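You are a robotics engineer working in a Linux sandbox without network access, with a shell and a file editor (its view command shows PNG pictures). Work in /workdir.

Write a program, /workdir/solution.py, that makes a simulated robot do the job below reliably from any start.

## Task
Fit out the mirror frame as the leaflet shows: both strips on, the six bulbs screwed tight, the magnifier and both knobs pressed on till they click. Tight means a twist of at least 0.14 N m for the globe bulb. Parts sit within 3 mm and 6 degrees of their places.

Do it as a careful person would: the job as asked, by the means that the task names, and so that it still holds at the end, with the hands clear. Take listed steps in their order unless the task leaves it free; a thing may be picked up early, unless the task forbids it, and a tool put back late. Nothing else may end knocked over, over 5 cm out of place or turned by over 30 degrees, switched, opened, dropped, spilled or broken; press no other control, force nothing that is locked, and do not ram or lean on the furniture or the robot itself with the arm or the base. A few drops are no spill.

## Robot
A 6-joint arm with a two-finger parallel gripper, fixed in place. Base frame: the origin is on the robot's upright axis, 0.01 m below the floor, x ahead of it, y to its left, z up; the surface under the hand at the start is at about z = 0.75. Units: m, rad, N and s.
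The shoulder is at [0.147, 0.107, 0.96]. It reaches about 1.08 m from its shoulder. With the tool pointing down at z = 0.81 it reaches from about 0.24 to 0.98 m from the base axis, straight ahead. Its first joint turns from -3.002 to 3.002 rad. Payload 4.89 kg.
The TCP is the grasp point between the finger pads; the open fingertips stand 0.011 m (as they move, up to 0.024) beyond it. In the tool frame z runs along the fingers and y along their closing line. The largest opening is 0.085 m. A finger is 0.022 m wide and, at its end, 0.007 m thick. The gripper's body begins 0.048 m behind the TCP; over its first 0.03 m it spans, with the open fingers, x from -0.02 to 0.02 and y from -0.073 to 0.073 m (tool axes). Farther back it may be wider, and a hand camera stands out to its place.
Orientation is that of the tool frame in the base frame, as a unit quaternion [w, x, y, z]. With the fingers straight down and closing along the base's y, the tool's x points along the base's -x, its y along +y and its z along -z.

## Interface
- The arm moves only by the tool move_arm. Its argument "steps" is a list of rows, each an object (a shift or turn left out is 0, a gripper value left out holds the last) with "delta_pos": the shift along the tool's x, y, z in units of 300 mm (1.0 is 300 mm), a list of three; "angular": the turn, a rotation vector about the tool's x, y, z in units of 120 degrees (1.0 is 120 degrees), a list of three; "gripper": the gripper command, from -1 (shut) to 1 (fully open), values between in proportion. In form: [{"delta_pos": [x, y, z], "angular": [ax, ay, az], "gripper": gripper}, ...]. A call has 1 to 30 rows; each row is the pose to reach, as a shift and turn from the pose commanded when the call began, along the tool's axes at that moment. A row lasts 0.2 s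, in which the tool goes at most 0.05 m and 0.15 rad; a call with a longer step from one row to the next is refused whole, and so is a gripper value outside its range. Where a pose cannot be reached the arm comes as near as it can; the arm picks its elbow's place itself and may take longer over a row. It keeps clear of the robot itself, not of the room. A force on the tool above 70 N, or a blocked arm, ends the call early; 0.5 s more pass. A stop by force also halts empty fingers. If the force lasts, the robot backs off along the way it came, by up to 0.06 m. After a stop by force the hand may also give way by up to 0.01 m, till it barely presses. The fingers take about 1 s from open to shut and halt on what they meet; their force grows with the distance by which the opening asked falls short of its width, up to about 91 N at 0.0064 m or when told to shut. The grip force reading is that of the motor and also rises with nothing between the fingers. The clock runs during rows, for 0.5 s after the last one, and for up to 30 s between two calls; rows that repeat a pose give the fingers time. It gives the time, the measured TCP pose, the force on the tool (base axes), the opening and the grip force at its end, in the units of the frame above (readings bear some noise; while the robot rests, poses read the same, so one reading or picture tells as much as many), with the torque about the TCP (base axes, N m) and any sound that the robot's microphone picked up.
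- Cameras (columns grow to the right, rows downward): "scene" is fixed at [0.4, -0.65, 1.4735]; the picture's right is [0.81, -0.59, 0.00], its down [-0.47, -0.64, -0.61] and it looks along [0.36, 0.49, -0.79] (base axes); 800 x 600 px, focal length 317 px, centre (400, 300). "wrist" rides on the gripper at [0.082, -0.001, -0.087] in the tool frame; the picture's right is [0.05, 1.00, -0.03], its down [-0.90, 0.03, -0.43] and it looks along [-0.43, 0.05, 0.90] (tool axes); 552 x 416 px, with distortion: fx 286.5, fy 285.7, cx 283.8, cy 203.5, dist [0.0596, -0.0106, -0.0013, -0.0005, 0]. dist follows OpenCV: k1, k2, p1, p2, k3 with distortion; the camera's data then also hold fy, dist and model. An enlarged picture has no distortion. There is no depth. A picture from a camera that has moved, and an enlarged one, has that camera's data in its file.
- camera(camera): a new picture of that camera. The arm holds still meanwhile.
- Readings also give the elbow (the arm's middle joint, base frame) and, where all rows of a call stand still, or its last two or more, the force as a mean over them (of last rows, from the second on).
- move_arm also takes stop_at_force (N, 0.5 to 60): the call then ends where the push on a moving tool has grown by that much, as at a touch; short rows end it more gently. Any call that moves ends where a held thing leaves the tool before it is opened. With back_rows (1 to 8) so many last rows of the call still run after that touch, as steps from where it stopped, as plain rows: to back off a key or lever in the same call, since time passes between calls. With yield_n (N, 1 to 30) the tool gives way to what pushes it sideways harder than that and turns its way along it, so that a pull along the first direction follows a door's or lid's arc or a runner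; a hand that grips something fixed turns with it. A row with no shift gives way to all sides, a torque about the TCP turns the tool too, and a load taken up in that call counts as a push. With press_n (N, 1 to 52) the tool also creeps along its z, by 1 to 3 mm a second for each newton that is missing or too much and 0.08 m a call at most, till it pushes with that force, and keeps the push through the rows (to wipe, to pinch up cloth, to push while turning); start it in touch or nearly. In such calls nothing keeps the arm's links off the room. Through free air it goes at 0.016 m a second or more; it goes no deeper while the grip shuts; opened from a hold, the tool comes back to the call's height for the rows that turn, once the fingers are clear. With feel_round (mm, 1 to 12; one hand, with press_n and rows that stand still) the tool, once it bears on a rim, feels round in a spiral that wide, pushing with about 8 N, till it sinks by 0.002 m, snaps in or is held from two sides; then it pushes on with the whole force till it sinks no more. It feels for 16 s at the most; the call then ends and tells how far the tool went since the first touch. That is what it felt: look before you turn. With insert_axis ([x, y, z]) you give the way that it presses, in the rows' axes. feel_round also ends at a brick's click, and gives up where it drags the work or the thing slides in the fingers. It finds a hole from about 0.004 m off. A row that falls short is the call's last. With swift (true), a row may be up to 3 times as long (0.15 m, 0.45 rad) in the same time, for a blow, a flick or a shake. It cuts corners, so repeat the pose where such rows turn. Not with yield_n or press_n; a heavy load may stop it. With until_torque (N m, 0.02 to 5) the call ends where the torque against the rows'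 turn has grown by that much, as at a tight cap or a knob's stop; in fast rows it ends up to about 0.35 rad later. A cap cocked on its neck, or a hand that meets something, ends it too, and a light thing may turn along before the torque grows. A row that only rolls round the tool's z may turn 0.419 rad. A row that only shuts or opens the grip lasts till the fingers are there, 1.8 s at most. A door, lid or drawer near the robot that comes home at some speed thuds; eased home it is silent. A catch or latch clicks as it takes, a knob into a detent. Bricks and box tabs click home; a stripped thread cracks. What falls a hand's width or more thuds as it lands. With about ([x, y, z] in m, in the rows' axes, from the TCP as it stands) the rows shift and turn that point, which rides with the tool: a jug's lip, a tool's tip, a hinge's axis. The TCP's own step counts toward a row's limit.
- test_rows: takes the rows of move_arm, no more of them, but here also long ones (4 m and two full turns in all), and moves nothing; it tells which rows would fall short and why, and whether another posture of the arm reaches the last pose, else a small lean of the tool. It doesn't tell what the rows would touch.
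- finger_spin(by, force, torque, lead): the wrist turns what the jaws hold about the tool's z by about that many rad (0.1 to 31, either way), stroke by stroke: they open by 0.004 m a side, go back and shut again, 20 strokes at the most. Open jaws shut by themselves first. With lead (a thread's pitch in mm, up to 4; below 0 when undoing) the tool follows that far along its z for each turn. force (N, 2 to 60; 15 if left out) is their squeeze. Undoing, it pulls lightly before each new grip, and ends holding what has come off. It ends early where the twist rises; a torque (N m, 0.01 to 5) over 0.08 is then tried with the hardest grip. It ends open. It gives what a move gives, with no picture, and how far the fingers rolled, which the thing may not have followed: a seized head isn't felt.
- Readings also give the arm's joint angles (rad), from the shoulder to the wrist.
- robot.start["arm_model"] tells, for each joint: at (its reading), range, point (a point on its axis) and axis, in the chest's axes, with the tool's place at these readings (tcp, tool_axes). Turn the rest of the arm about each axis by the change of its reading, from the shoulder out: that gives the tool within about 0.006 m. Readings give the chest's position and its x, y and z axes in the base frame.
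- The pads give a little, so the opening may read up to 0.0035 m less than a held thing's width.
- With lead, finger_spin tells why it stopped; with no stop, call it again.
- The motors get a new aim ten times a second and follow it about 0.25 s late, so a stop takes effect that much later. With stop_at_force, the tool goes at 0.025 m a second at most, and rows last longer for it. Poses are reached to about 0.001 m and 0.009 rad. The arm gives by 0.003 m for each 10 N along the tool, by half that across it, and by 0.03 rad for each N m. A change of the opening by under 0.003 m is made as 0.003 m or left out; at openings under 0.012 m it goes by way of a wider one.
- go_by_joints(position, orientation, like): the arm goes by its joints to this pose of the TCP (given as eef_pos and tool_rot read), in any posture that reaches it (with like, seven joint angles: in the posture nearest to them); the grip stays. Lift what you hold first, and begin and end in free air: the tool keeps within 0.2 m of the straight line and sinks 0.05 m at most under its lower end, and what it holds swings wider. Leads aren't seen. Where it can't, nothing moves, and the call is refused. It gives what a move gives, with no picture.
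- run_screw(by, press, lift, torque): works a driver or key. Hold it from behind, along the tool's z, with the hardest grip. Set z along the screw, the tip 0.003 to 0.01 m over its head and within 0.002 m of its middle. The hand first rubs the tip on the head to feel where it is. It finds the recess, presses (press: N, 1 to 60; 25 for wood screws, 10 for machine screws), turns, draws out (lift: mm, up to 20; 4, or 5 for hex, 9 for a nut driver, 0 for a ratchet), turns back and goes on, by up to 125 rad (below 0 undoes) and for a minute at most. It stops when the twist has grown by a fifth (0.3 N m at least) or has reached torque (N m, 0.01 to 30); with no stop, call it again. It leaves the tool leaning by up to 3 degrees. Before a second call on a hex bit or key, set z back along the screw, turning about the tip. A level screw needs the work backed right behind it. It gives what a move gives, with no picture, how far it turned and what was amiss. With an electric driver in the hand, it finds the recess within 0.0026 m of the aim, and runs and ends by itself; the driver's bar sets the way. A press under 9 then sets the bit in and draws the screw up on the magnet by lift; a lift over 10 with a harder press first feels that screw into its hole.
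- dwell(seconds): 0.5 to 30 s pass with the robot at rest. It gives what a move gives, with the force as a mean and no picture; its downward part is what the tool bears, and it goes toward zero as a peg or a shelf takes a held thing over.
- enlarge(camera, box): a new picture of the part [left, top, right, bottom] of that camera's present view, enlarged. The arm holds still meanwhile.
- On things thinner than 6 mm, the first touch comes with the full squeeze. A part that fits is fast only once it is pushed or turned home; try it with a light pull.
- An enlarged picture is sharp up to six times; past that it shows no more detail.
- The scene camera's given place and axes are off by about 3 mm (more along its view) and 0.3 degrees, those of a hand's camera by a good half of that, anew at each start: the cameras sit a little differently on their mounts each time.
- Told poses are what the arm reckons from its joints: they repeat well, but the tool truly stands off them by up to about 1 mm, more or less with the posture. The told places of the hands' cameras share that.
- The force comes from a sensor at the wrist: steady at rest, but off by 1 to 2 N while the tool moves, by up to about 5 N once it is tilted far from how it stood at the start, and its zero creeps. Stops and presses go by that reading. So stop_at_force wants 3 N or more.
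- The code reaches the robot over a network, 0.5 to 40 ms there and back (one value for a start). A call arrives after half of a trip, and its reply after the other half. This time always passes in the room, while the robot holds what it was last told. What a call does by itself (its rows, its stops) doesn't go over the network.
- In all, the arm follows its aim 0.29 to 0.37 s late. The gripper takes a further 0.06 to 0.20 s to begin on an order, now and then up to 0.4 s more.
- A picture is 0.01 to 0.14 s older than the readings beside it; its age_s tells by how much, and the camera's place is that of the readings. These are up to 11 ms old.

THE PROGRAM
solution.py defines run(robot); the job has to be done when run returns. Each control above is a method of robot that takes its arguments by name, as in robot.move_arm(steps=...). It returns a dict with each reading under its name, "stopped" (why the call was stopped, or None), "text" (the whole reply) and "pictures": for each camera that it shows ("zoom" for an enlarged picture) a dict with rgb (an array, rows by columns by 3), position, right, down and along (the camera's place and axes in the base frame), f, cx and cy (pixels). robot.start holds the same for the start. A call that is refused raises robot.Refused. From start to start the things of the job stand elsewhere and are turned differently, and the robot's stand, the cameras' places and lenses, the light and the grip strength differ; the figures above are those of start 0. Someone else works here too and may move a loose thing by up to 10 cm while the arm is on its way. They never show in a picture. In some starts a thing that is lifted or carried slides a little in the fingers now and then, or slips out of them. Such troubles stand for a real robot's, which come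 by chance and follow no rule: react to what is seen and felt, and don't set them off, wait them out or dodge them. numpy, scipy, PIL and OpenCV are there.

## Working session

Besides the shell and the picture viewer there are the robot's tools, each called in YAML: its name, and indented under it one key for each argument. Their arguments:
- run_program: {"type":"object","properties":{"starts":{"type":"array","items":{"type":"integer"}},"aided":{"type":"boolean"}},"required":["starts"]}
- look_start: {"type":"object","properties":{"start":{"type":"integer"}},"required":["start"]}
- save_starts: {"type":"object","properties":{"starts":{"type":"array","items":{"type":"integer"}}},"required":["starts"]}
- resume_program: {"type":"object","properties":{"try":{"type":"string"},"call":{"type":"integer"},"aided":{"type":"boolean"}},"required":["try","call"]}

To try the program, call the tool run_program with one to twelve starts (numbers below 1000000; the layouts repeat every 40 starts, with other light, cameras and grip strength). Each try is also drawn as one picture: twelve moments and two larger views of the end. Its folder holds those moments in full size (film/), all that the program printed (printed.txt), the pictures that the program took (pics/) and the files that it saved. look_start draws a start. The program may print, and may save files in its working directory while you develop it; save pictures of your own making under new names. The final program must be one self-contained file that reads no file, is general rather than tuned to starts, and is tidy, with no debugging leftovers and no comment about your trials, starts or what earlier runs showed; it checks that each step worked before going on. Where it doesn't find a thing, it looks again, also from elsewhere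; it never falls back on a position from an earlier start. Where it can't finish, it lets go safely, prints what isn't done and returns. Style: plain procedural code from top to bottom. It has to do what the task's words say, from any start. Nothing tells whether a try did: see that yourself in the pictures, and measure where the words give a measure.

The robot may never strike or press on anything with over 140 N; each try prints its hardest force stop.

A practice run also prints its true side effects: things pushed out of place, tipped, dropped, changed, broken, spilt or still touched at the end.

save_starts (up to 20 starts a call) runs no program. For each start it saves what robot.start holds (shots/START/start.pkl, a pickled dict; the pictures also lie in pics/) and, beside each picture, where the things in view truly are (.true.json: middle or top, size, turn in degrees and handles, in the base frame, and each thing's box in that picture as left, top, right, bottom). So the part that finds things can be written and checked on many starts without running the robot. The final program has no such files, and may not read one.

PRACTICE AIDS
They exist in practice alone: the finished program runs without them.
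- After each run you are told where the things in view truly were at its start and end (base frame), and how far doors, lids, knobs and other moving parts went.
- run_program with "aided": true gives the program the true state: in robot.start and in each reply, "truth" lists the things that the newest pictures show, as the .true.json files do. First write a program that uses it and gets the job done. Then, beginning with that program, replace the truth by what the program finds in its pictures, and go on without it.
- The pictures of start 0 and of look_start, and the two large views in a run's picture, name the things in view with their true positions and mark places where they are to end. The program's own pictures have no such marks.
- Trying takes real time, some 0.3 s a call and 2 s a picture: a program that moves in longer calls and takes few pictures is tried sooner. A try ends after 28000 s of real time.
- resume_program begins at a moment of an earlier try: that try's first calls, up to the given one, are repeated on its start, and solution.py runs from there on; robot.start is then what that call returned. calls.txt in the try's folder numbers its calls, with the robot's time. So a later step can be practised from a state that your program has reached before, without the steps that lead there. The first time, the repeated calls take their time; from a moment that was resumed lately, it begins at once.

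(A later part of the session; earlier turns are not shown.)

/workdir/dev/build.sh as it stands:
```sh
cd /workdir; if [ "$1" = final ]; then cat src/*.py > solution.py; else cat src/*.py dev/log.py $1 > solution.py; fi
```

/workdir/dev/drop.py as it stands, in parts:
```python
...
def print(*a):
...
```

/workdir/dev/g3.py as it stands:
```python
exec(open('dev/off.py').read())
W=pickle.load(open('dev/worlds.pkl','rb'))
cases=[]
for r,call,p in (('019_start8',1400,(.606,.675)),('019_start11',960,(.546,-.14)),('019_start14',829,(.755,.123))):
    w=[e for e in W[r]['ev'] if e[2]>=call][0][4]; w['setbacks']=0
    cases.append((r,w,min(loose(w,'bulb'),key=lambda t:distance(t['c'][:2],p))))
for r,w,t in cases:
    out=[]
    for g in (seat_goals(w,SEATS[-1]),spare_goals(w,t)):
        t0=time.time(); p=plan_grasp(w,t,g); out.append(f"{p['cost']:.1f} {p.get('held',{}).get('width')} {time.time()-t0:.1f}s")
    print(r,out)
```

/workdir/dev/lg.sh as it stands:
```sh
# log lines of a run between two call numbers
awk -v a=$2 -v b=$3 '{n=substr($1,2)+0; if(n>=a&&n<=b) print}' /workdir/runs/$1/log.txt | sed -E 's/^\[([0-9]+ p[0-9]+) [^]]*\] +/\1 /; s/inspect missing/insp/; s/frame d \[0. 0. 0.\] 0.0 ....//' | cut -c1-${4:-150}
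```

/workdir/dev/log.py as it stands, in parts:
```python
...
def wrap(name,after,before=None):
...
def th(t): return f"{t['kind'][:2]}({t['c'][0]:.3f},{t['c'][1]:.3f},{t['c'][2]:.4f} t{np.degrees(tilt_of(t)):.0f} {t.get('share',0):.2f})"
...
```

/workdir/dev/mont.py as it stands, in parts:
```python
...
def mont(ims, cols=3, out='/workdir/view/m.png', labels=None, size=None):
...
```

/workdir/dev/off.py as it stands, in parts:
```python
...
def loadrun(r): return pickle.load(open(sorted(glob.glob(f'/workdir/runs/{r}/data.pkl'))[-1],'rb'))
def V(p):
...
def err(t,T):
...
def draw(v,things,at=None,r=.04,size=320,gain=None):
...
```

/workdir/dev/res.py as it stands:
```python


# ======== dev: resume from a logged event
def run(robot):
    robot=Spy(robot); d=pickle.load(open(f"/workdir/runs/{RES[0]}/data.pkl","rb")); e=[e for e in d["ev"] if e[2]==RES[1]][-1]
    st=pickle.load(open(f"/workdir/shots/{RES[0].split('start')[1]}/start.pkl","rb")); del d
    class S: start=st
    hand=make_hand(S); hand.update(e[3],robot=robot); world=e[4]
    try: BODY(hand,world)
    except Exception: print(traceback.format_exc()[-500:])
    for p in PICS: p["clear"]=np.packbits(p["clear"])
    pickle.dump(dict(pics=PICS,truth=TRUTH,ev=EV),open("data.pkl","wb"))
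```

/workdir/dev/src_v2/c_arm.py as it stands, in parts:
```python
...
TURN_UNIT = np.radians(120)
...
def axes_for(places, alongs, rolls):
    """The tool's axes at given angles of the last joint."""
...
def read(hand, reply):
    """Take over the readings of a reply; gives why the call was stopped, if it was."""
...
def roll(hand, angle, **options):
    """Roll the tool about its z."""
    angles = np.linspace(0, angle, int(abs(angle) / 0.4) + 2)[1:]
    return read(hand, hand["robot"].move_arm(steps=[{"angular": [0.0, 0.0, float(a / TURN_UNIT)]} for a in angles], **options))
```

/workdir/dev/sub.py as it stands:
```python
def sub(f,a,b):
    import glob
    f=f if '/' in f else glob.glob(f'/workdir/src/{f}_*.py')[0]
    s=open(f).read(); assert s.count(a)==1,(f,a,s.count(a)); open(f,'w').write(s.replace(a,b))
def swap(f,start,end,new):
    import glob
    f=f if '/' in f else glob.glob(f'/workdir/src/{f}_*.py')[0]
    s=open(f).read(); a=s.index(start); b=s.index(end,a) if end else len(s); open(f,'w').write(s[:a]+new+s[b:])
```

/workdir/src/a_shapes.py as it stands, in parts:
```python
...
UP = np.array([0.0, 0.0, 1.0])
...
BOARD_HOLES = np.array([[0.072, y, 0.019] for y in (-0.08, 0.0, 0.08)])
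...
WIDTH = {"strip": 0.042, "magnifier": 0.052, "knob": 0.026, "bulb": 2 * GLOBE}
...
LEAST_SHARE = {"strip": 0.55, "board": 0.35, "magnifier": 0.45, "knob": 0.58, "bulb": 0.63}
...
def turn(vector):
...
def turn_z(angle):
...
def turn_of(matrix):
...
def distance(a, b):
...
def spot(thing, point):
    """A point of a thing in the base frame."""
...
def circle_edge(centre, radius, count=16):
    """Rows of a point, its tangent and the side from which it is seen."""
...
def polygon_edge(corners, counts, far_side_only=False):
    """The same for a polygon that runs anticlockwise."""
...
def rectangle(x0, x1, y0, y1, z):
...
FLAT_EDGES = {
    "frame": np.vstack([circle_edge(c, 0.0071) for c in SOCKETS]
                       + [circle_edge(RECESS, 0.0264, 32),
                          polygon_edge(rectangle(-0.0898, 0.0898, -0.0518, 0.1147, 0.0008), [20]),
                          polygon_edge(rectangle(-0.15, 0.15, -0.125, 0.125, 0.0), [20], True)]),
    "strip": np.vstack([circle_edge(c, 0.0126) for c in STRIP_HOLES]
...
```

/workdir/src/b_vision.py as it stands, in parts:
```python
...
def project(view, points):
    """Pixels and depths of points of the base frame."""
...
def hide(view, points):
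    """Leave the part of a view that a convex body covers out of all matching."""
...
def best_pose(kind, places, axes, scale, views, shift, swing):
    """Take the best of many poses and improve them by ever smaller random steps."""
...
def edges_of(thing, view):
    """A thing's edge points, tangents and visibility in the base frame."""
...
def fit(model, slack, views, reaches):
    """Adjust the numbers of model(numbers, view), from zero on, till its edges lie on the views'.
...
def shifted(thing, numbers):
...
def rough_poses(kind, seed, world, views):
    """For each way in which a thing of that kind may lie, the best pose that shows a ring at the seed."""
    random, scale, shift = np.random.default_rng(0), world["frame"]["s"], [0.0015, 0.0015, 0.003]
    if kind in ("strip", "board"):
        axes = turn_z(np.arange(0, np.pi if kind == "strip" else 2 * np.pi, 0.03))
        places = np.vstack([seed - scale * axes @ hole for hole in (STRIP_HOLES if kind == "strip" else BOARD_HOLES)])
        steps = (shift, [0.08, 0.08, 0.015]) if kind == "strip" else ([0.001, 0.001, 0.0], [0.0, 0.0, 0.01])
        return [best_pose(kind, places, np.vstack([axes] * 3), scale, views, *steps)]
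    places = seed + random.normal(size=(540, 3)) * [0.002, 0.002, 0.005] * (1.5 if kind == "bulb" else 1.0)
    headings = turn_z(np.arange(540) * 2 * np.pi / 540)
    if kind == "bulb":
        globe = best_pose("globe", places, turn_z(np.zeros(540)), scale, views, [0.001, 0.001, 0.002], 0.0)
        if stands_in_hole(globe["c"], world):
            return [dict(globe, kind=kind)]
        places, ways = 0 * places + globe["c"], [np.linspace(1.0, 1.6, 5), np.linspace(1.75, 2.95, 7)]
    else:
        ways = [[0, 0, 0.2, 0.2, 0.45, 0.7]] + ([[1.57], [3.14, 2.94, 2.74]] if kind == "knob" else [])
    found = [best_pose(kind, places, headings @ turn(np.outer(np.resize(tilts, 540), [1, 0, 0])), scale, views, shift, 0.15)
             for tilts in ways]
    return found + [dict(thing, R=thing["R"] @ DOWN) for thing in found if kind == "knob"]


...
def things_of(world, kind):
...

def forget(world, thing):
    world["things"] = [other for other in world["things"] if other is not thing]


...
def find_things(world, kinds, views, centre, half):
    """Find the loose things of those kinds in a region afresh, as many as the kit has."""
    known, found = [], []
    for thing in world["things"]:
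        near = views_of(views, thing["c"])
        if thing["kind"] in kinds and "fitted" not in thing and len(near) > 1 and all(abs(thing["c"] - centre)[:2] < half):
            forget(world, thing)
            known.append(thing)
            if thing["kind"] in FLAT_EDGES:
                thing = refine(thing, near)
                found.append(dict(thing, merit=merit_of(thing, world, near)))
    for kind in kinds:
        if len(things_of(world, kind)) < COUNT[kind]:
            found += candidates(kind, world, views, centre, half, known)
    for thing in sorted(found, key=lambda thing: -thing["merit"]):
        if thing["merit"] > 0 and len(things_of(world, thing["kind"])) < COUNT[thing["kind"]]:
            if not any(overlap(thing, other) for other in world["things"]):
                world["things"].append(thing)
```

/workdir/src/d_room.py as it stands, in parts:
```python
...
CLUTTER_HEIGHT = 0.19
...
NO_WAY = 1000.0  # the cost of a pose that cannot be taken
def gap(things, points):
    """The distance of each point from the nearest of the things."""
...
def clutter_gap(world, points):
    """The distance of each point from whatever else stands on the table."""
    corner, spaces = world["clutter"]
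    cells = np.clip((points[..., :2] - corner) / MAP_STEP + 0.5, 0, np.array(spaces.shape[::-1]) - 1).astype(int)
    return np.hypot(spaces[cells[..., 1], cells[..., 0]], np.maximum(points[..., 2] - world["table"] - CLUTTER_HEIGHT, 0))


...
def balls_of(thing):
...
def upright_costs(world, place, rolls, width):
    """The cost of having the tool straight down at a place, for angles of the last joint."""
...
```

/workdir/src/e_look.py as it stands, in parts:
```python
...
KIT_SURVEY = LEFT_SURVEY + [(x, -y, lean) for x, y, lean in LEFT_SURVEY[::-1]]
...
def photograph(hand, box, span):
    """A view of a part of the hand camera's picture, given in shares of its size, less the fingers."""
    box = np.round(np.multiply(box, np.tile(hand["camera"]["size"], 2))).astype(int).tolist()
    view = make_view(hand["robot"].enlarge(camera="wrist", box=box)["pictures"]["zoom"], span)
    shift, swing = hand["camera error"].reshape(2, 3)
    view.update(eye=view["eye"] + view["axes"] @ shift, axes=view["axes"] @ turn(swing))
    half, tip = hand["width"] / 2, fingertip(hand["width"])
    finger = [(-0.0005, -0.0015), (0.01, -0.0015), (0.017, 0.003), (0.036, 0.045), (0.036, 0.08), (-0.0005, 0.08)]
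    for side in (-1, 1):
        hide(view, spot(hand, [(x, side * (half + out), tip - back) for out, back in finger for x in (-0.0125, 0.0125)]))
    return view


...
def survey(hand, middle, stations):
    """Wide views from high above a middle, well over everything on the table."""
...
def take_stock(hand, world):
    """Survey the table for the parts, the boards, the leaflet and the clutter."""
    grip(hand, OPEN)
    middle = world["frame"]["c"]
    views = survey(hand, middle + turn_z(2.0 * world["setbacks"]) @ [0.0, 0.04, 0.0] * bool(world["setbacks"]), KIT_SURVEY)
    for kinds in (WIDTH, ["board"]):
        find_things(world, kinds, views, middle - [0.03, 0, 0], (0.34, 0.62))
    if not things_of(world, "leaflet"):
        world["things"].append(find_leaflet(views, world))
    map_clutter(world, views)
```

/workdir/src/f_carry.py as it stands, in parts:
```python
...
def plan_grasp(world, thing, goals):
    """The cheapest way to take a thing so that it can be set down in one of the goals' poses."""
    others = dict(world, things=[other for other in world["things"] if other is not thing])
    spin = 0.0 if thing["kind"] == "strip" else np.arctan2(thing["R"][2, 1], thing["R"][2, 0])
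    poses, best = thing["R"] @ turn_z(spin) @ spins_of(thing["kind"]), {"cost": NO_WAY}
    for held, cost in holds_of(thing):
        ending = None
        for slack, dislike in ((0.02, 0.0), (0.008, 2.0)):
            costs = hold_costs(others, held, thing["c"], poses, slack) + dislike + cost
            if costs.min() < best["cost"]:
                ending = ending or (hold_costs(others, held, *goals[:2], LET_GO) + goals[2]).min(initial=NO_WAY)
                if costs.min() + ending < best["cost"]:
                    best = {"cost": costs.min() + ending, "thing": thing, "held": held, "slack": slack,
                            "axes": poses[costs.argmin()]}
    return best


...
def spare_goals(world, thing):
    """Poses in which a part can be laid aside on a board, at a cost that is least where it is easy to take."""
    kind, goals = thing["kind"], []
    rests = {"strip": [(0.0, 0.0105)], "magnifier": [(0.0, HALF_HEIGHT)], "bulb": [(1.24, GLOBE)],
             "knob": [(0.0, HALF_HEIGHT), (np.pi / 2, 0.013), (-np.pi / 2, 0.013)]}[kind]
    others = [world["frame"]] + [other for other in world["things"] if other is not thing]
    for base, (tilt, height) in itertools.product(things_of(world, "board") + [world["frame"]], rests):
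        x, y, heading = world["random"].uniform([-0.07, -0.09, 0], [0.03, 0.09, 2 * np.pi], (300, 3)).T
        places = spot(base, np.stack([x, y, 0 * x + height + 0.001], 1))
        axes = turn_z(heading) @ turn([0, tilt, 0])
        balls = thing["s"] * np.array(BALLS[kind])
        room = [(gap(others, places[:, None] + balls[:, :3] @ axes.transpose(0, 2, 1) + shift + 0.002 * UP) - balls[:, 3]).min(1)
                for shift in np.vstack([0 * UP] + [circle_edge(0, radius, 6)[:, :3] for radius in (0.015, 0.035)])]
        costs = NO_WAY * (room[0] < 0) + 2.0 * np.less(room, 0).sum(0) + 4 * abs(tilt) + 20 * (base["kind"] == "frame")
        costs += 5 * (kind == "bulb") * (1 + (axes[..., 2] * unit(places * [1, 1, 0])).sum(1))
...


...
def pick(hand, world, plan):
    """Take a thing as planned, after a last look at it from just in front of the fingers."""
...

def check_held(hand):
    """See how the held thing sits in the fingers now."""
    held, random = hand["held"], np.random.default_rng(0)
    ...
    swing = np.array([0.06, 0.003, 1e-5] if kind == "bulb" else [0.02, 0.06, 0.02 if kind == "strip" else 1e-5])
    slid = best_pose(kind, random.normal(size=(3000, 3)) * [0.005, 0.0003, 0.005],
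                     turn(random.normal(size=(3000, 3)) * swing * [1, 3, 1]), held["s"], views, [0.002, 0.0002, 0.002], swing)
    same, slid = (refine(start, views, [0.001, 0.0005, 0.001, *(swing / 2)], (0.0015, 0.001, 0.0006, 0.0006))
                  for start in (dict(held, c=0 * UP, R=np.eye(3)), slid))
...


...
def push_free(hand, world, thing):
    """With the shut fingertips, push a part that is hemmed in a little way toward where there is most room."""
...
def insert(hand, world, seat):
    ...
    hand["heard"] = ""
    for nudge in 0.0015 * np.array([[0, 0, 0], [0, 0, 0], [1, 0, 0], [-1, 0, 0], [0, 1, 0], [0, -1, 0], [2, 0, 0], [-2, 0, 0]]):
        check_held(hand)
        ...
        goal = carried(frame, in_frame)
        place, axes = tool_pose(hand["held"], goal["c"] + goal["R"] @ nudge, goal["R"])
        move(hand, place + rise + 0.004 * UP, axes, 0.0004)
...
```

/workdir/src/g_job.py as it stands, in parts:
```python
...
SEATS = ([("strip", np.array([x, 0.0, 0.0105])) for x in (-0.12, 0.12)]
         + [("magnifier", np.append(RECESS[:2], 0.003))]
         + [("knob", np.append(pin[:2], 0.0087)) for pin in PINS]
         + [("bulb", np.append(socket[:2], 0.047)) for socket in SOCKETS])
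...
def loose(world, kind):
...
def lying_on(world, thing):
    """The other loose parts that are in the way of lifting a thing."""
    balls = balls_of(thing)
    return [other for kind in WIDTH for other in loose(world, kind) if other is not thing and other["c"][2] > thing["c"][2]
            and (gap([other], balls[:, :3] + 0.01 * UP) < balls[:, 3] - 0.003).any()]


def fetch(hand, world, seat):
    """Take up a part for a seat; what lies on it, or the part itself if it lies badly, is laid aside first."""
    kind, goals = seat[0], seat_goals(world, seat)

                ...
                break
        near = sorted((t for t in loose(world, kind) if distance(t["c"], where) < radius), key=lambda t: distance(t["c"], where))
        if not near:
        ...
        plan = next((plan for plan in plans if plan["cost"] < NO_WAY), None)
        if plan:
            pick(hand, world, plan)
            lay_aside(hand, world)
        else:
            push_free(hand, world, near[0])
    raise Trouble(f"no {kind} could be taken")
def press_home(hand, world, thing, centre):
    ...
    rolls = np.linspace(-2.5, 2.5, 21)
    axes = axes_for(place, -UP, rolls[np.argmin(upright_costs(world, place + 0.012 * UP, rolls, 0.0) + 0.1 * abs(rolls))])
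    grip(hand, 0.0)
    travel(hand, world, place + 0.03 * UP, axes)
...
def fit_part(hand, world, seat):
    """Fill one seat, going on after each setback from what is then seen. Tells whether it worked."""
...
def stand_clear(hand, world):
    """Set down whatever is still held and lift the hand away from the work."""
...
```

```bash
cd /workdir && export OMP_NUM_THREADS=1 OPENBLAS_NUM_THREADS=1 && cat > /tmp/p.py <<'E'
exec(open('dev/sub.py').read())
swap('b','    found = [best_pose(kind, places, headings @','    return found + [dict','''    leans = [turn(np.outer(np.resize(tilts, 540), [1, 0, 0])) for tilts in ways]
    found = [best_pose(kind, places, headings @ lean, scale, views, shift, 0.15) for lean in leans]
''')
sub('b','''        if thing["kind"] in kinds and "fitted" not in thing and len(near) > 1 and all(abs(thing["c"] - centre)[:2] < half):
''','''        in_view = len(near) > 1 and all(abs(thing["c"] - centre)[:2] < half)
        if in_view and thing["kind"] in kinds and "fitted" not in thing:
''')
sub('b','''def forget(world, thing):
    world["things"] = [other for other in world["things"] if other is not thing]
''','''def without(world, thing):
    return dict(world, things=[other for other in world["things"] if other is not thing])


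def forget(world, thing):
    world.update(without(world, thing))
''')
sub('c','''    return read(hand, hand["robot"].move_arm(steps=[{"angular": [0.0, 0.0, float(a / TURN_UNIT)]} for a in angles], **options))
''','''    rows = [{"angular": [0.0, 0.0, float(part / TURN_UNIT)]} for part in angles]
    return read(hand, hand["robot"].move_arm(steps=rows, **options))
''')
sub('d','''    return np.hypot(spaces[cells[..., 1], cells[..., 0]], np.maximum(points[..., 2] - world["table"] - CLUTTER_HEIGHT, 0))
''','''    above = np.maximum(points[..., 2] - world["table"] - CLUTTER_HEIGHT, 0)
    return np.hypot(spaces[cells[..., 1], cells[..., 0]], above)
''')
sub('e','''        hide(view, spot(hand, [(x, side * (half + out), tip - back) for out, back in finger for x in (-0.0125, 0.0125)]))
''','''        corners = [(x, side * (half + out), tip - back) for out, back in finger for x in (-0.0125, 0.0125)]
        hide(view, spot(hand, corners))
''')
sub('e','''    middle = world["frame"]["c"]
    views = survey(hand, middle + turn_z(2.0 * world["setbacks"]) @ [0.0, 0.04, 0.0] * bool(world["setbacks"]), KIT_SURVEY)
''','''    middle = world["frame"]["c"]
    aside = turn_z(2.0 * world["setbacks"]) @ [0.0, 0.04, 0.0] if world["setbacks"] else 0.0
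    views = survey(hand, middle + aside, KIT_SURVEY)
''')
s=open('src/f_carry.py').read().replace('dict(world, things=[other for other in world["things"] if other is not thing])','without(world, thing)'); open('src/f_carry.py','w').write(s)
sub('f','[world["frame"]] + [other for other in world["things"] if other is not thing]','[world["frame"]] + without(world, thing)["things"]')
swap('f','        room = [(gap(others, places[:, None]','        costs = NO_WAY * (room[0]','''        middles = places[:, None] + balls[:, :3] @ axes.transpose(0, 2, 1) + 0.002 * UP
        shifts = np.vstack([0 * UP] + [circle_edge(0, radius, 6)[:, :3] for radius in (0.015, 0.035)])
        room = [(gap(others, middles + shift) - balls[:, 3]).min(1) for shift in shifts]
''')
swap('f','    slid = best_pose(kind, random','    same, slid = ','''    shifts, turns = random.normal(size=(2, 3000, 3))
    slid = best_pose(kind, shifts * [0.005, 0.0003, 0.005], turn(turns * swing * [1, 3, 1]), held["s"], views,
                     [0.002, 0.0002, 0.002], swing)
''')
swap('f','    for nudge in 0.0015','        check_held(hand)\n        frame','''    for x, y in AIMS:
''')
sub('f','goal["R"] @ nudge','goal["R"] @ [x, y, 0.0]')
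sub('f','''PUSH = ''','''AIMS = 0.0015 * np.array([[0, 0], [0, 0], [1, 0], [-1, 0], [0, 1], [0, -1], [2, 0], [-2, 0]])  # tried in turn at a seat
PUSH = ''')
swap('g','    balls = balls_of(thing)\n    return [other','\n\ndef fetch','''    balls = balls_of(thing)
    higher = [other for kind in WIDTH for other in loose(world, kind) if other["c"][2] > thing["c"][2]]
    return [other for other in higher if (gap([other], balls[:, :3] + 0.01 * UP) < balls[:, 3] - 0.003).any()]
''')
swap('g','        near = sorted((t for t in loose','        if plan:\n','''        part = min(loose(world, kind), key=lambda thing: distance(thing["c"], where), default=None)
        if not part or distance(part["c"], where) > radius:
            continue
        in_the_way = lying_on(world, part)
        plan = plan_grasp(world, part, goals)
        if plan["cost"] < NO_WAY and not in_the_way:
            return pick(hand, world, plan)
        around = [thing for other in WIDTH for thing in loose(without(world, part), other)
                  if gap([part], thing["c"]) < 0.07]
        plans = (plan_grasp(world, thing, spare_goals(world, thing)) for thing in in_the_way + [part] + around)
        plan = next((plan for plan in plans if plan["cost"] < NO_WAY), None)
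''')
sub('g','push_free(hand, world, near[0])','push_free(hand, world, part)')
sub('g','''    axes = axes_for(place, -UP, rolls[np.argmin(upright_costs(world, place + 0.012 * UP, rolls, 0.0) + 0.1 * abs(rolls))])
''','''    costs = upright_costs(world, place + 0.012 * UP, rolls, 0.0) + 0.1 * abs(rolls)
    axes = axes_for(place, -UP, rolls[costs.argmin()])
''')
E
python3 /tmp/p.py; awk 'length>120{print FILENAME":"FNR": "$0}' src/*.py
cat dev/res.py > dev/x3.py; cat >> dev/x3.py <<'E'
RES=("019_start11",924)
def screw_in(*a): pass
wrap("push_free",lambda r,b,h,w,t:print("pushed",th(t)))
def BODY(hand,world):
    print(fit_part(hand,world,SEATS[-1])); stand_clear(hand,world)
E
sh dev/build.sh dev/x3.py; python3 -c "import solution"; python3 dev/g3.py
```

```text
019_start8 ['23.8 None 0.3s', '25.5 None 0.3s']
019_start11 ['1000.0 None 0.2s', '1000.0 None 0.2s']
019_start14 ['19.2 None 0.3s', '22.2 None 0.3s']
```

resume_program:
  try: "019_start11"
  call: 924
  aided: true

```text
start 11: the program ran to its end; ended at 1725 s after 63 calls; force stops 0; side effects: none; picture: runs/020_start11/film.png
truly, at the start (base frame, m): mirror frame middle [0.587, 0.027, 0.756], turned -107.0 degrees; socket strip middle [0.593, 0.252, 0.749], turned 78.0 degrees; socket strip middle [0.525, -0.186, 0.749], turned 63.0 degrees; globe bulb middle [0.554, 0.479, 0.755], turned 96.0 degrees; globe bulb middle [0.565, 0.337, 0.761], turned 146.0 degrees; globe bulb middle [0.668, 0.321, 0.765], turned -159.0 degrees; dimmer knob middle [0.437, 0.256, 0.747], turned 110.0 degrees; globe bulb middle [0.382, -0.329, 0.757], turned 1.0 degrees; globe bulb middle [0.457, -0.387, 0.755], turned -104.0 degrees; globe bulb middle [0.532, -0.343, 0.782], turned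 -53.0 degrees; dimmer knob middle [0.425, -0.241, 0.752], turned 40.0 degrees; magnifier middle [0.535, -0.264, 0.752], turned -81.0 degrees; bulb board middle [0.494, -0.248, 0.751], turned -117.0 degrees; ribbed beaker middle [0.708, -0.33, 0.814], turned -125.0 degrees; mirror leaflet middle [0.892, -0.061, 0.871], turned -102.0 degrees
truly, at the end (base frame, m): mirror frame middle [0.587, 0.026, 0.756], turned -106.0 degrees; socket strip middle [0.555, -0.083, 0.768], turned -106.0 degrees; socket strip middle [0.619, 0.136, 0.768], turned 74.0 degrees; globe bulb middle [0.484, -0.063, 0.801], turned 43.0 degrees; globe bulb middle [0.555, -0.084, 0.801], turned -1.0 degrees; globe bulb middle [0.69, 0.115, 0.801], turned -91.0 degrees; dimmer knob middle [0.523, 0.104, 0.772], turned -174.0 degrees; globe bulb middle [0.619, 0.136, 0.801], turned -121.0 degrees; globe bulb middle [0.548, 0.157, 0.801], turned 14.0 degrees; globe bulb middle [0.626, -0.104, 0.801], turned 58.0 degrees; dimmer knob middle [0.491, -0.005, 0.772], turned -99.0 degrees; magnifier middle [0.507, 0.05, 0.766], turned 116.0 degrees; mirror leaflet middle [0.892, -0.061, 0.871], turned -102.0 degrees; ribbed beaker middle [0.708, -0.329, 0.814], turned -126.0 degrees; bulb board middle [0.494, -0.247, 0.751], turned -117.0 degrees
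12 pushed bu(0.535,-0.130,0.7598 t71 0.84)
25 pushed bu(0.579,-0.143,0.7597 t70 0.82)
61 True
```

```bash
cd /workdir && sh dev/build.sh; free -m | head -2; ps aux --sort=-rss | head -4 | cut -c1-150
```

```text
               total        used        free      shared  buff/cache   available
Mem:            3983         351        3185          13         676        3632
USER       PID %CPU %MEM    VSZ   RSS TTY      STAT START   TIME COMMAND
root         1  0.3  0.3  65368 13204 ?        S<Ll 11:43   1:39 /process_api --firecracker-init --addr 0.0.0.0:2024 --max-ws-buffer-size 32768 --bloc
agent     5614  0.0  0.1   7112  4236 ?        R    20:22   0:00 ps aux --sort=-rss
```

run_program:
  starts: [1,2,8,9,16,17]
  aided: true

```text
start 1: the program ran to its end; ended at 1564 s after 1065 calls; force stops 0; side effects: none; picture: runs/021_start1/film.png
truly, at the start (base frame, m): mirror frame middle [0.636, 0.102, 0.757], turned -171.0 degrees; socket strip middle [0.571, 0.357, 0.75], turned 65.0 degrees; socket strip middle [0.508, -0.113, 0.75], turned 86.0 degrees; globe bulb middle [0.569, 0.51, 0.783], turned 128.0 degrees; globe bulb middle [0.681, 0.531, 0.755], turned 123.0 degrees; globe bulb middle [0.692, 0.399, 0.762], turned 107.0 degrees; dimmer knob middle [0.798, 0.402, 0.747], turned -31.0 degrees; globe bulb middle [0.641, -0.322, 0.756], turned 5.0 degrees; globe bulb middle [0.514, -0.294, 0.755], turned -44.0 degrees; globe bulb middle [0.77, -0.138, 0.756], turned -88.0 degrees; dimmer knob middle [0.489, -0.164, 0.753], turned -150.0 degrees; magnifier middle [0.451, -0.199, 0.751], turned -5.0 degrees; bulb board middle [0.61, 0.414, 0.751], turned -115.0 degrees
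truly, at the end (base frame, m): mirror frame middle [0.64, 0.097, 0.757], turned -173.0 degrees; socket strip middle [0.755, 0.111, 0.769], turned 7.0 degrees; socket strip middle [0.524, 0.082, 0.769], turned 7.0 degrees; globe bulb middle [0.746, 0.187, 0.795], turned 74.0 degrees; globe bulb middle [0.514, 0.157, 0.795], turned 127.0 degrees; globe bulb middle [0.534, 0.006, 0.795], turned 65.0 degrees; dimmer knob middle [0.571, 0.174, 0.773], turned -177.0 degrees; globe bulb middle [0.765, 0.036, 0.795], turned 6.0 degrees; globe bulb middle [0.524, 0.082, 0.795], turned 97.0 degrees; globe bulb middle [0.756, 0.112, 0.795], turned -144.0 degrees; dimmer knob middle [0.687, 0.189, 0.773], turned -77.0 degrees; magnifier middle [0.629, 0.182, 0.767], turned 1.0 degrees; bulb board middle [0.596, -0.163, 0.751], turned -93.0 degrees
743 Setback: the fingers met something on their way to the bulb.
767 Setback: the fingers met something on their way to the bulb.
791 Setback: the fingers met something on their way to the bulb.
815 Setback: the fingers met something on their way to the bulb.
1065 The mirror is fitted out.
real 2855s

start 2: the program ran to its end; ended at 1514 s after 1012 calls; force stops 0; side effects: none; picture: runs/021_start2/film.png
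truly, at the start (base frame, m): mirror frame middle [0.663, 0.171, 0.769], turned -98.0 degrees; socket strip middle [0.613, 0.408, 0.761], turned 85.0 degrees; socket strip middle [0.679, -0.041, 0.761], turned 88.0 degrees; globe bulb middle [0.593, 0.519, 0.773], turned -24.0 degrees; globe bulb middle [0.585, 0.658, 0.768], turned 67.0 degrees; globe bulb middle [0.727, 0.481, 0.774], turned 37.0 degrees; dimmer knob middle [0.5, 0.504, 0.764], turned 69.0 degrees; globe bulb middle [0.568, -0.132, 0.774], turned 12.0 degrees; globe bulb middle [0.605, -0.279, 0.768], turned -145.0 degrees; globe bulb middle [0.81, -0.203, 0.768], turned -98.0 degrees; dimmer knob middle [0.622, -0.151, 0.764], turned -120.0 degrees; magnifier middle [0.696, -0.117, 0.764], turned -33.0 degrees; bulb board middle [0.619, 0.482, 0.762], turned -95.0 degrees
truly, at the end (base frame, m): mirror frame middle [0.66, 0.171, 0.769], turned -98.0 degrees; socket strip middle [0.643, 0.049, 0.782], turned 82.0 degrees; socket strip middle [0.677, 0.293, 0.782], turned 82.0 degrees; globe bulb middle [0.722, 0.038, 0.809], turned -96.0 degrees; globe bulb middle [0.756, 0.282, 0.809], turned -160.0 degrees; globe bulb middle [0.598, 0.304, 0.809], turned 94.0 degrees; dimmer knob middle [0.579, 0.245, 0.785], turned 70.0 degrees; globe bulb middle [0.677, 0.293, 0.809], turned -159.0 degrees; globe bulb middle [0.564, 0.06, 0.809], turned -73.0 degrees; globe bulb middle [0.643, 0.049, 0.809], turned 95.0 degrees; dimmer knob middle [0.562, 0.123, 0.785], turned 5.0 degrees; magnifier middle [0.57, 0.183, 0.779], turned 159.0 degrees; bulb board middle [0.646, -0.135, 0.762], turned -95.0 degrees; mirror leaflet middle [0.971, 0.207, 0.882], turned -99.0 degrees
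1012 The mirror is fitted out.
real 2876s

start 8: the program ran to its end; ended at 1575 s after 1075 calls; force stops 0; side effects: none; picture: runs/021_start8/film.png
truly, at the start (base frame, m): mirror frame middle [0.664, 0.239, 0.76], turned 3.0 degrees; socket strip middle [0.657, 0.454, 0.752], turned 84.0 degrees; socket strip middle [0.665, 0.005, 0.752], turned -86.0 degrees; globe bulb middle [0.618, 0.664, 0.761], turned 16.0 degrees; globe bulb middle [0.619, 0.528, 0.765], turned -155.0 degrees; globe bulb middle [0.748, 0.6, 0.789], turned -10.0 degrees; dimmer knob middle [0.54, 0.528, 0.756], turned 146.0 degrees; globe bulb middle [0.529, -0.107, 0.763], turned -115.0 degrees; globe bulb middle [0.541, -0.245, 0.759], turned -107.0 degrees; globe bulb middle [0.855, -0.166, 0.759], turned 70.0 degrees; dimmer knob middle [0.525, -0.006, 0.756], turned 162.0 degrees; magnifier middle [0.705, -0.065, 0.756], turned 109.0 degrees; bulb board middle [0.655, 0.536, 0.754], turned -97.0 degrees
truly, at the end (base frame, m): mirror frame middle [0.666, 0.241, 0.76], turned 3.0 degrees; socket strip middle [0.792, 0.247, 0.774], turned 3.0 degrees; socket strip middle [0.54, 0.236, 0.774], turned 2.0 degrees; globe bulb middle [0.789, 0.329, 0.801], turned -10.0 degrees; globe bulb middle [0.54, 0.235, 0.801], turned 154.0 degrees; globe bulb middle [0.543, 0.153, 0.801], turned -168.0 degrees; dimmer knob middle [0.733, 0.151, 0.777], turned 153.0 degrees; globe bulb middle [0.796, 0.164, 0.801], turned 115.0 degrees; globe bulb middle [0.536, 0.317, 0.801], turned -25.0 degrees; globe bulb middle [0.792, 0.246, 0.801], turned 171.0 degrees; dimmer knob middle [0.607, 0.146, 0.777], turned -87.0 degrees; magnifier middle [0.67, 0.148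, 0.771], turned 65.0 degrees; mirror leaflet middle [0.994, 0.23, 0.873], turned -88.0 degrees; bulb board middle [0.655, 0.536, 0.754], turned -97.0 degrees
915 Setback: the fingers met something on their way to the bulb.
938 Setback: the fingers met something on their way to the bulb.
1075 The mirror is fitted out.
real 3143s

start 9: the program ran to its end; ended at 1329 s after 946 calls; force stops 0; side effects: none; picture: runs/021_start9/film.png
truly, at the start (base frame, m): mirror frame middle [0.638, 0.216, 0.752], turned -89.0 degrees; socket strip middle [0.638, 0.462, 0.745], turned 108.0 degrees; socket strip middle [0.556, 0.001, 0.745], turned 79.0 degrees; globe bulb middle [0.505, 0.52, 0.757], turned -170.0 degrees; globe bulb middle [0.593, 0.606, 0.781], turned -95.0 degrees; globe bulb middle [0.689, 0.556, 0.758], turned -65.0 degrees; dimmer knob middle [0.587, 0.519, 0.748], turned 6.0 degrees; globe bulb middle [0.505, -0.099, 0.764], turned 90.0 degrees; globe bulb middle [0.563, -0.144, 0.781], turned 157.0 degrees; globe bulb middle [0.646, -0.147, 0.781], turned -79.0 degrees; dimmer knob middle [0.746, -0.127, 0.742], turned -110.0 degrees; magnifier middle [0.599, -0.087, 0.748], turned 160.0 degrees; bulb board middle [0.616, 0.534, 0.746], turned -72.0 degrees
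truly, at the end (base frame, m): mirror frame middle [0.638, 0.219, 0.752], turned -89.0 degrees; socket strip middle [0.639, 0.094, 0.766], turned 91.0 degrees; socket strip middle [0.637, 0.344, 0.766], turned 90.0 degrees; globe bulb middle [0.557, 0.093, 0.793], turned -102.0 degrees; globe bulb middle [0.718, 0.345, 0.793], turned 0.0 degrees; globe bulb middle [0.72, 0.094, 0.793], turned 167.0 degrees; dimmer knob middle [0.545, 0.28, 0.769], turned -100.0 degrees; globe bulb middle [0.639, 0.093, 0.793], turned -148.0 degrees; globe bulb middle [0.555, 0.343, 0.793], turned -75.0 degrees; globe bulb middle [0.636, 0.344, 0.793], turned 47.0 degrees; dimmer knob middle [0.546, 0.155, 0.769], turned 41.0 degrees; magnifier middle [0.546, 0.218, 0.763], turned 7.0 degrees; soap dispenser middle [0.849, -0.05, 0.816], turned 100.0 degrees; mirror leaflet middle [0.955, 0.243, 0.866], turned -108.0 degrees; bulb board middle [0.565, -0.069, 0.746], turned -92.0 degrees; micellar water bottle middle [0.863, -0.205, 0.801], turned -146.0 degrees
946 The mirror is fitted out.
real 2629s

start 16: the program ran to its end; ended at 1390 s after 940 calls; force stops 0; side effects: none; picture: runs/021_start16/film.png
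truly, at the start (base frame, m): mirror frame middle [0.647, 0.233, 0.754], turned -94.0 degrees; socket strip middle [0.559, 0.431, 0.747], turned 94.0 degrees; socket strip middle [0.609, 0.017, 0.747], turned 89.0 degrees; globe bulb middle [0.588, 0.487, 0.758], turned -83.0 degrees; globe bulb middle [0.572, 0.625, 0.753], turned -160.0 degrees; globe bulb middle [0.623, 0.571, 0.779], turned -62.0 degrees; dimmer knob middle [0.696, 0.53, 0.745], turned -61.0 degrees; globe bulb middle [0.526, -0.143, 0.753], turned 119.0 degrees; globe bulb middle [0.717, -0.18, 0.755], turned -23.0 degrees; globe bulb middle [0.816, -0.106, 0.753], turned 22.0 degrees; dimmer knob middle [0.604, -0.19, 0.745], turned -174.0 degrees; magnifier middle [0.711, -0.078, 0.75], turned 148.0 degrees; bulb board middle [0.554, 0.498, 0.748], turned -86.0 degrees
truly, at the end (base frame, m): mirror frame middle [0.65, 0.238, 0.754], turned -95.0 degrees; socket strip middle [0.641, 0.126, 0.766], turned 85.0 degrees; socket strip middle [0.66, 0.35, 0.766], turned 85.0 degrees; globe bulb middle [0.66, 0.35, 0.791], turned -123.0 degrees; globe bulb middle [0.641, 0.126, 0.791], turned 72.0 degrees; globe bulb middle [0.587, 0.356, 0.791], turned 26.0 degrees; dimmer knob middle [0.573, 0.301, 0.769], turned 49.0 degrees; globe bulb middle [0.732, 0.344, 0.791], turned 102.0 degrees; globe bulb middle [0.714, 0.12, 0.791], turned 26.0 degrees; globe bulb middle [0.568, 0.132, 0.791], turned -122.0 degrees; dimmer knob middle [0.564, 0.189, 0.769], turned 15.0 degrees; magnifier middle [0.568, 0.245, 0.764], turned 162.0 degrees; mirror leaflet middle [0.968, 0.232, 0.869], turned -86.0 degrees; bulb board middle [0.662, -0.06, 0.748], turned -90.0 degrees
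940 The mirror is fitted out.
real 2792s

start 17: the program ran to its end; ended at 1384 s after 962 calls; force stops 0; side effects: none; picture: runs/021_start17/film.png
truly, at the start (base frame, m): mirror frame middle [0.518, 0.25, 0.766], turned -82.0 degrees; socket strip middle [0.446, 0.491, 0.759], turned 102.0 degrees; socket strip middle [0.48, 0.035, 0.759], turned -91.0 degrees; globe bulb middle [0.269, 0.676, 0.765], turned 153.0 degrees; globe bulb middle [0.644, 0.604, 0.765], turned -48.0 degrees; globe bulb middle [0.495, 0.655, 0.794], turned -93.0 degrees; dimmer knob middle [0.425, 0.549, 0.762], turned 36.0 degrees; globe bulb middle [0.396, -0.169, 0.774], turned -72.0 degrees; globe bulb middle [0.69, -0.026, 0.765], turned 47.0 degrees; globe bulb middle [0.697, -0.143, 0.765], turned -26.0 degrees; dimmer knob middle [0.398, -0.055, 0.762], turned 149.0 degrees; magnifier middle [0.534, -0.057, 0.762], turned -21.0 degrees; bulb board middle [0.425, 0.568, 0.76], turned -81.0 degrees
truly, at the end (base frame, m): mirror frame middle [0.518, 0.251, 0.766], turned -82.0 degrees; socket strip middle [0.536, 0.127, 0.779], turned 98.0 degrees; socket strip middle [0.501, 0.375, 0.779], turned -82.0 degrees; globe bulb middle [0.582, 0.386, 0.807], turned 4.0 degrees; globe bulb middle [0.501, 0.375, 0.807], turned 31.0 degrees; globe bulb middle [0.421, 0.363, 0.807], turned -88.0 degrees; dimmer knob middle [0.419, 0.3, 0.783], turned 37.0 degrees; globe bulb middle [0.615, 0.138, 0.807], turned -76.0 degrees; globe bulb middle [0.455, 0.116, 0.807], turned -76.0 degrees; globe bulb middle [0.535, 0.127, 0.807], turned -14.0 degrees; dimmer knob middle [0.436, 0.177, 0.783], turned 86.0 degrees; magnifier middle [0.427, 0.238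, 0.777], turned 152.0 degrees; mirror leaflet middle [0.816, 0.305, 0.88], turned -73.0 degrees; bulb board middle [0.51, -0.038, 0.76], turned -84.0 degrees
962 The mirror is fitted out.
real 2567s
```

```bash
cd /workdir && sh dev/lg.sh 021_start1 725 850 130 | grep -v "^.* insp" ; sh dev/lg.sh 021_start8 900 975 130 | grep -v " insp"; for s in 1 2 8 9 16 17; do grep "inspect" runs/021_start$s/log.txt | grep -v "\[0. 0. 0.\]" | sed -E 's/.*frame d \[ *([^ ]+) +([^ ]+) .*\] ([-0-9.]+) (0\...).*/\1,\2,\3/' | tr '\n' ' '; echo; done
```

```text
727 p147 stroke left 1.17 z 0.8147 grip 34.8 F [0.3, 0.1, 3.2] 1 0 1 0 1 2 1 1 3 1 2 3 1 1 2 3 1 2 0 2 0 2 2 1 2 1 2 2 3 1 2 5 8 1
729 p147 == fitted bulb True
736 p150 pick bu(0.500,-0.293,0.7603 t71 0.84) cost 6.3 slack 0.02 lean 25 slant 46 [0.  0.  7.4]
742 p151 touch left [-4.1  0.1  8.7] F [0.1, -0.5, 0.8] STOP
743 p151 !! Setback: the fingers met something on their way to the bulb.
760 p157 pick bu(0.500,-0.293,0.7606 t71 0.85) cost 6.3 slack 0.02 lean 25 slant 46 [0.  0.  7.4]
766 p158 touch left [-4.5  0.5  9.2] F [-0.2, -0.4, 1.5] STOP
767 p158 !! Setback: the fingers met something on their way to the bulb.
784 p164 pick bu(0.500,-0.293,0.7605 t70 0.86) cost 6.6 slack 0.02 lean 36 slant 34 [0.  0.  7.4]
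790 p165 touch left [-5.7 -0.7  6.8] F [1.0, -0.4, 0.6] STOP
791 p165 !! Setback: the fingers met something on their way to the bulb.
808 p171 pick bu(0.500,-0.293,0.7603 t71 0.86) cost 6.9 slack 0.02 lean 19 slant 52 [0.  0.  7.4]
814 p172 touch left [-1.7  0.5  6.1] F [0.9, -0.2, -0.3] STOP
815 p172 !! Setback: the fingers met something on their way to the bulb.
832 p178 pick bu(0.500,-0.293,0.7604 t71 0.83) cost 7.5 slack 0.008 lean 19 slant 52 [0.  0.  7.4]
838 p179 touch left [0.5 0.3 0.1] F [0.8, 0.0, 0.4] 
840 p179 picked w -2.1 F 20.6
844 p180 held d [ 0.2 -0.3  0.6] [0.1 0.  0. ] 0.67
845 p181 frame d [ 0.1 -0.1 -0.1] -0.0 0.79
848 p181 touch left [0.1 0.1 8.5] F [0.5, 0.1, 0.3] STOP
850 p181 inserted lean 52
901 p156 == fitted bulb True
908 p159 pick bu(0.606,0.674,0.7639 t78 0.83) cost 25.5 slack 0.02 lean 21 slant 57 [ 0.   0.  16.2]
914 p160 touch left [-0.5  0.5  3.2] F [1.3, 1.3, 1.0] STOP
915 p160 !! Setback: the fingers met something on their way to the bulb.
932 p166 pick bu(0.606,0.674,0.7648 t79 0.84) cost 25.9 slack 0.02 lean 21 slant 57 [ 0.   0.  16.2]
937 p167 touch left [-0.7  0.1  2.6] F [1.0, 1.1, 2.0] STOP
938 p167 !! Setback: the fingers met something on their way to the bulb.
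955 p173 pick bu(0.606,0.674,0.7653 t77 0.84) cost 26.1 slack 0.008 lean 19 slant 57 [ 0.   0.  16.2]
961 p174 touch left [-0.3  0.8  1. ] F [0.3, 2.0, 2.6] 
963 p174 picked w -2.2 F 16.8
965 p175 held d [0.6 0.2 5.6] [-0.   0.2 -0. ] 0.76
966 p176 frame d [-0.3 -0.3 -0. ] -0.2 0.48
970 p176 touch left [-0.1 -0.1  7.8] F [0.6, -0.8, 1.6] STOP
972 p176 inserted lean 57
-0.2,0.2,0.0 -0.,-0.1,-0.2 0.5,0.6,2.7 0.1,-0.1,-0.1 0.2,0.4,0.2 0.6,-0.9,-4.4 -0.4,-0.7,-12.2 1.,-1.6,-6.5 0.1,-0.7,-3.8 0.3,-0.9,-3.6 0.1,0.,0.4 0.3,-0.1,-0.4 -0.1,-0.,0.2 0.1,-0.5,2.9 0.9,0.1,-2.6 
-0.,-0.2,-0.5 -0.,0.1,0.5 0.4,-0.2,0.8 0.1,0.3,0.5 0.1,-0.2,-0.3 -1.8,0.8,8.6 -0.7,0.2,1.8 -0.1,-0.2,0.1 -0.1,-0.,-0.4 -0.4,-0.2,-0.9 -0.2,-0.2,0.4 
-0.1,0.2,0.8 0.1,-0.3,-0.4 -0.2,0.3,-0.7 0.,-0.1,0.7 0.3,0.1,-0.1 0.2,0.3,0.1 0.5,0.3,-2.9 0.2,0.5,-2.3 0.4,0.6,0.7 -0.,0.2,1.1 0.1,-0.2,-0.2 -0.1,0.3,-0.1 0.2,-0.2,-2.8 
0.,-0.1,-0.0 0.,-0.,0.3 0.,0.1,-0.6 0.2,-0.1,0.5 -0.,0.,-0.6 -0.2,0.1,0.7 -0.1,0.5,-2.5 -0.1,0.5,-0.4 0.2,0.3,0.2 -0.6,1.1,-0.4 
0.1,0.1,-0.7 -0.1,-0.2,0.3 0.1,1.1,-4.5 0.4,0.1,-0.8 1.,0.1,-1.6 0.6,0.3,-3.8 -1.,0.7,-3.4 -0.1,1.1,-3.7 0.4,-0.,-1.6 1.,0.3,-0.6 0.6,1.2,1.9 
-0.,0.,-0.7 -0.1,0.,1.1 0.1,-0.,-0.3 -0.,0.2,0.0 0.1,0.,-0.2 -0.4,-0.,1.1 0.,0.1,-0.6 0.3,0.1,1.1 -0.1,0.1,-2.0 -0.3,-0.,-0.6 0.3,0.5,1.2 
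```

```bash
cd /workdir && export OMP_NUM_THREADS=1 OPENBLAS_NUM_THREADS=1; cat > dev/k1.py <<'E'
exec(open('dev/off.py').read())
ims=[]
for r,call in (('021_start1',736),('021_start8',908)):
    d=loadrun(r)
    e=[e for e in d['ev'] if e[2]==call and e[0]=='pick'][0]; w=e[4]; t=e[5][0]['thing']
    for b in things_of(w,'board'): print(r,b['c'],round(b['share'],2),err(b,d['truth'])[0],np.degrees(turn_of(b['R'])[2]).round(1),err(b,d['truth'])[1])
    vs=[V(p) for p in d['pics'][e[1]-3:e[1]]]
    for v in vs: ims.append(draw(v,[t]+things_of(w,'board'),t['c'],.1,360))
    del d
mont(ims,3)
E
python3 dev/k1.py
```

```text
021_start1 [ 0.595 -0.165  0.745] 0.63 [ 0.    -0.001 -0.   ] -92.8 {'name': 'bulb board', 'centre': [0.595, -0.164, 0.751], 'size': [0.204, 0.253, 0.024], 'yaw': -93.0, 'tilt': 0, 'foot_top_z': [0.739, 0.763]}
021_start1 [0.61  0.414 0.745] 0.55 [ 0. -0.  0.] 65.2 {'name': 'bulb board', 'centre': [0.61, 0.414, 0.751], 'size': [0.204, 0.253, 0.024], 'yaw': -115.0, 'tilt': 0, 'foot_top_z': [0.739, 0.763]}
021_start8 [ 0.665 -0.057  0.747] 0.63 [-0.    -0.    -0.001] -83.4 {'name': 'bulb board', 'centre': [0.665, -0.057, 0.754], 'size': [0.221, 0.274, 0.026], 'yaw': -83.0, 'tilt': 0, 'foot_top_z': [0.741, 0.767]}
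021_start8 [0.655 0.536 0.747] 0.53 [-0.     0.    -0.001] 82.6 {'name': 'bulb board', 'centre': [0.655, 0.536, 0.754], 'size': [0.221, 0.274, 0.026], 'yaw': -97.0, 'tilt': 0, 'foot_top_z': [0.741, 0.767]}
```

View /workdir/view/m.png

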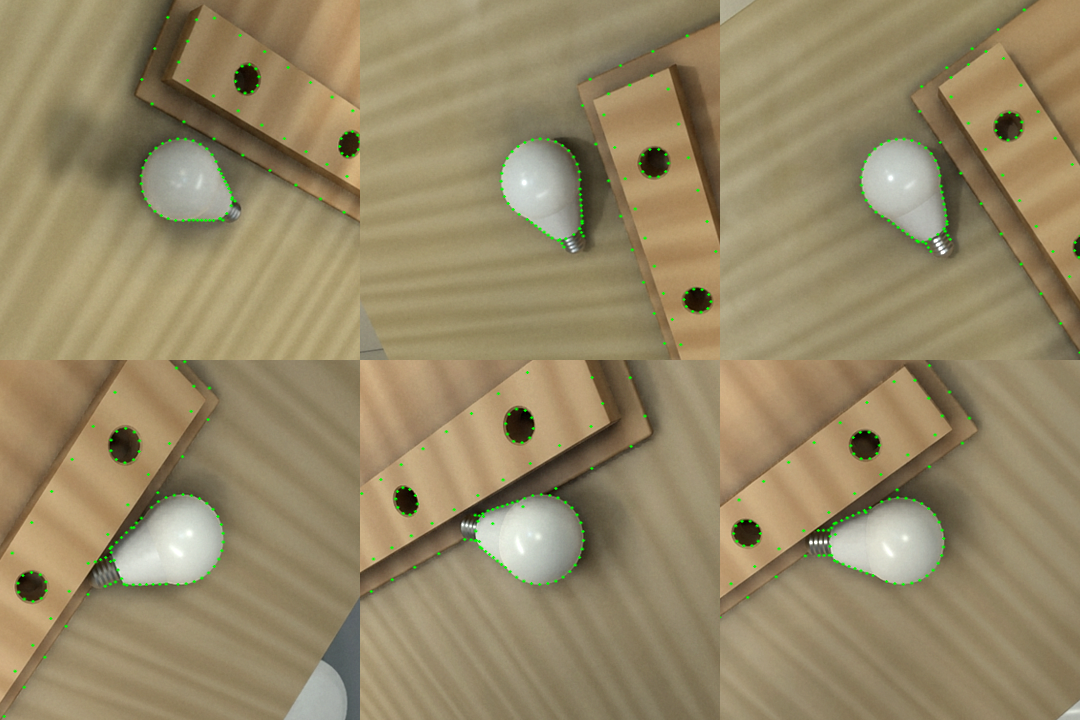

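```bash
cd /workdir && export OMP_NUM_THREADS=1 OPENBLAS_NUM_THREADS=1 && cat > dev/k1.py <<'E'
exec(open('dev/off.py').read())
for r in ('021_start1','021_start8','021_start16','021_start17'):
    d=loadrun(r); e=[e for e in d['ev'] if e[0]=='pick'][0]; w=e[4]
    for b in things_of(w,'board'):
        mid=spot(b,[.072,0,.019]); P=[p for p in d['pics'][e[1]:] if not p['hand']['held'] and p['span']>.25 and 60<project(p,mid)[0].min() and project(p,mid)[0].max()<560][:14]
        vs=[V(p) for p in P]
        def model(x,v):
            FLAT_EDGES['board']=np.vstack([circle_edge(c+[0,0,x[9]], 0.0073, 10) for c in BOARD_HOLES]+[polygon_edge(rectangle(0.05+x[6], 0.094+x[7], -0.12-x[8], 0.12+x[8], 0.019+x[9]), [3, 14]),polygon_edge(rectangle(-0.105, 0.105, -0.13, 0.13, 0.0), [12])])
            return edges_of(shifted(b,x),v)
        x,s=fit(model,[.003,.003,1e-5,1e-5,1e-5,.02]+[.003]*4,vs,(.003,.002,.0015,.001,.001)); print(r,len(vs),x[:3]*1000,x[6:]*1000,round(s,2))
    del d
E
python3 dev/k1.py
```

```text
021_start1 14 [-0.032 -0.05   0.   ] [ 1.99  -1.905  0.025 -0.197] 0.86
021_start1 8 [ 0.029  0.27  -0.   ] [-0.289 -1.732  0.265 -0.721] 0.75
021_start8 9 [0.158 0.104 0.   ] [ 2.136 -1.734  0.153 -0.207] 0.84
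021_start8 14 [-0.08  -0.295  0.   ] [ 2.205 -1.631  0.103  0.002] 0.8
021_start16 11 [ 0.088 -0.172  0.   ] [ 1.983 -1.757  0.111 -0.27 ] 0.78
021_start16 11 [-0.039  0.323 -0.   ] [ 1.934 -1.871  0.221 -1.046] 0.79
021_start17 9 [ 0.059 -0.045  0.   ] [ 1.998 -1.962  0.088 -0.171] 0.85
021_start17 11 [-0.014  0.095 -0.   ] [ 2.142 -1.722  0.057  0.142] 0.75
```

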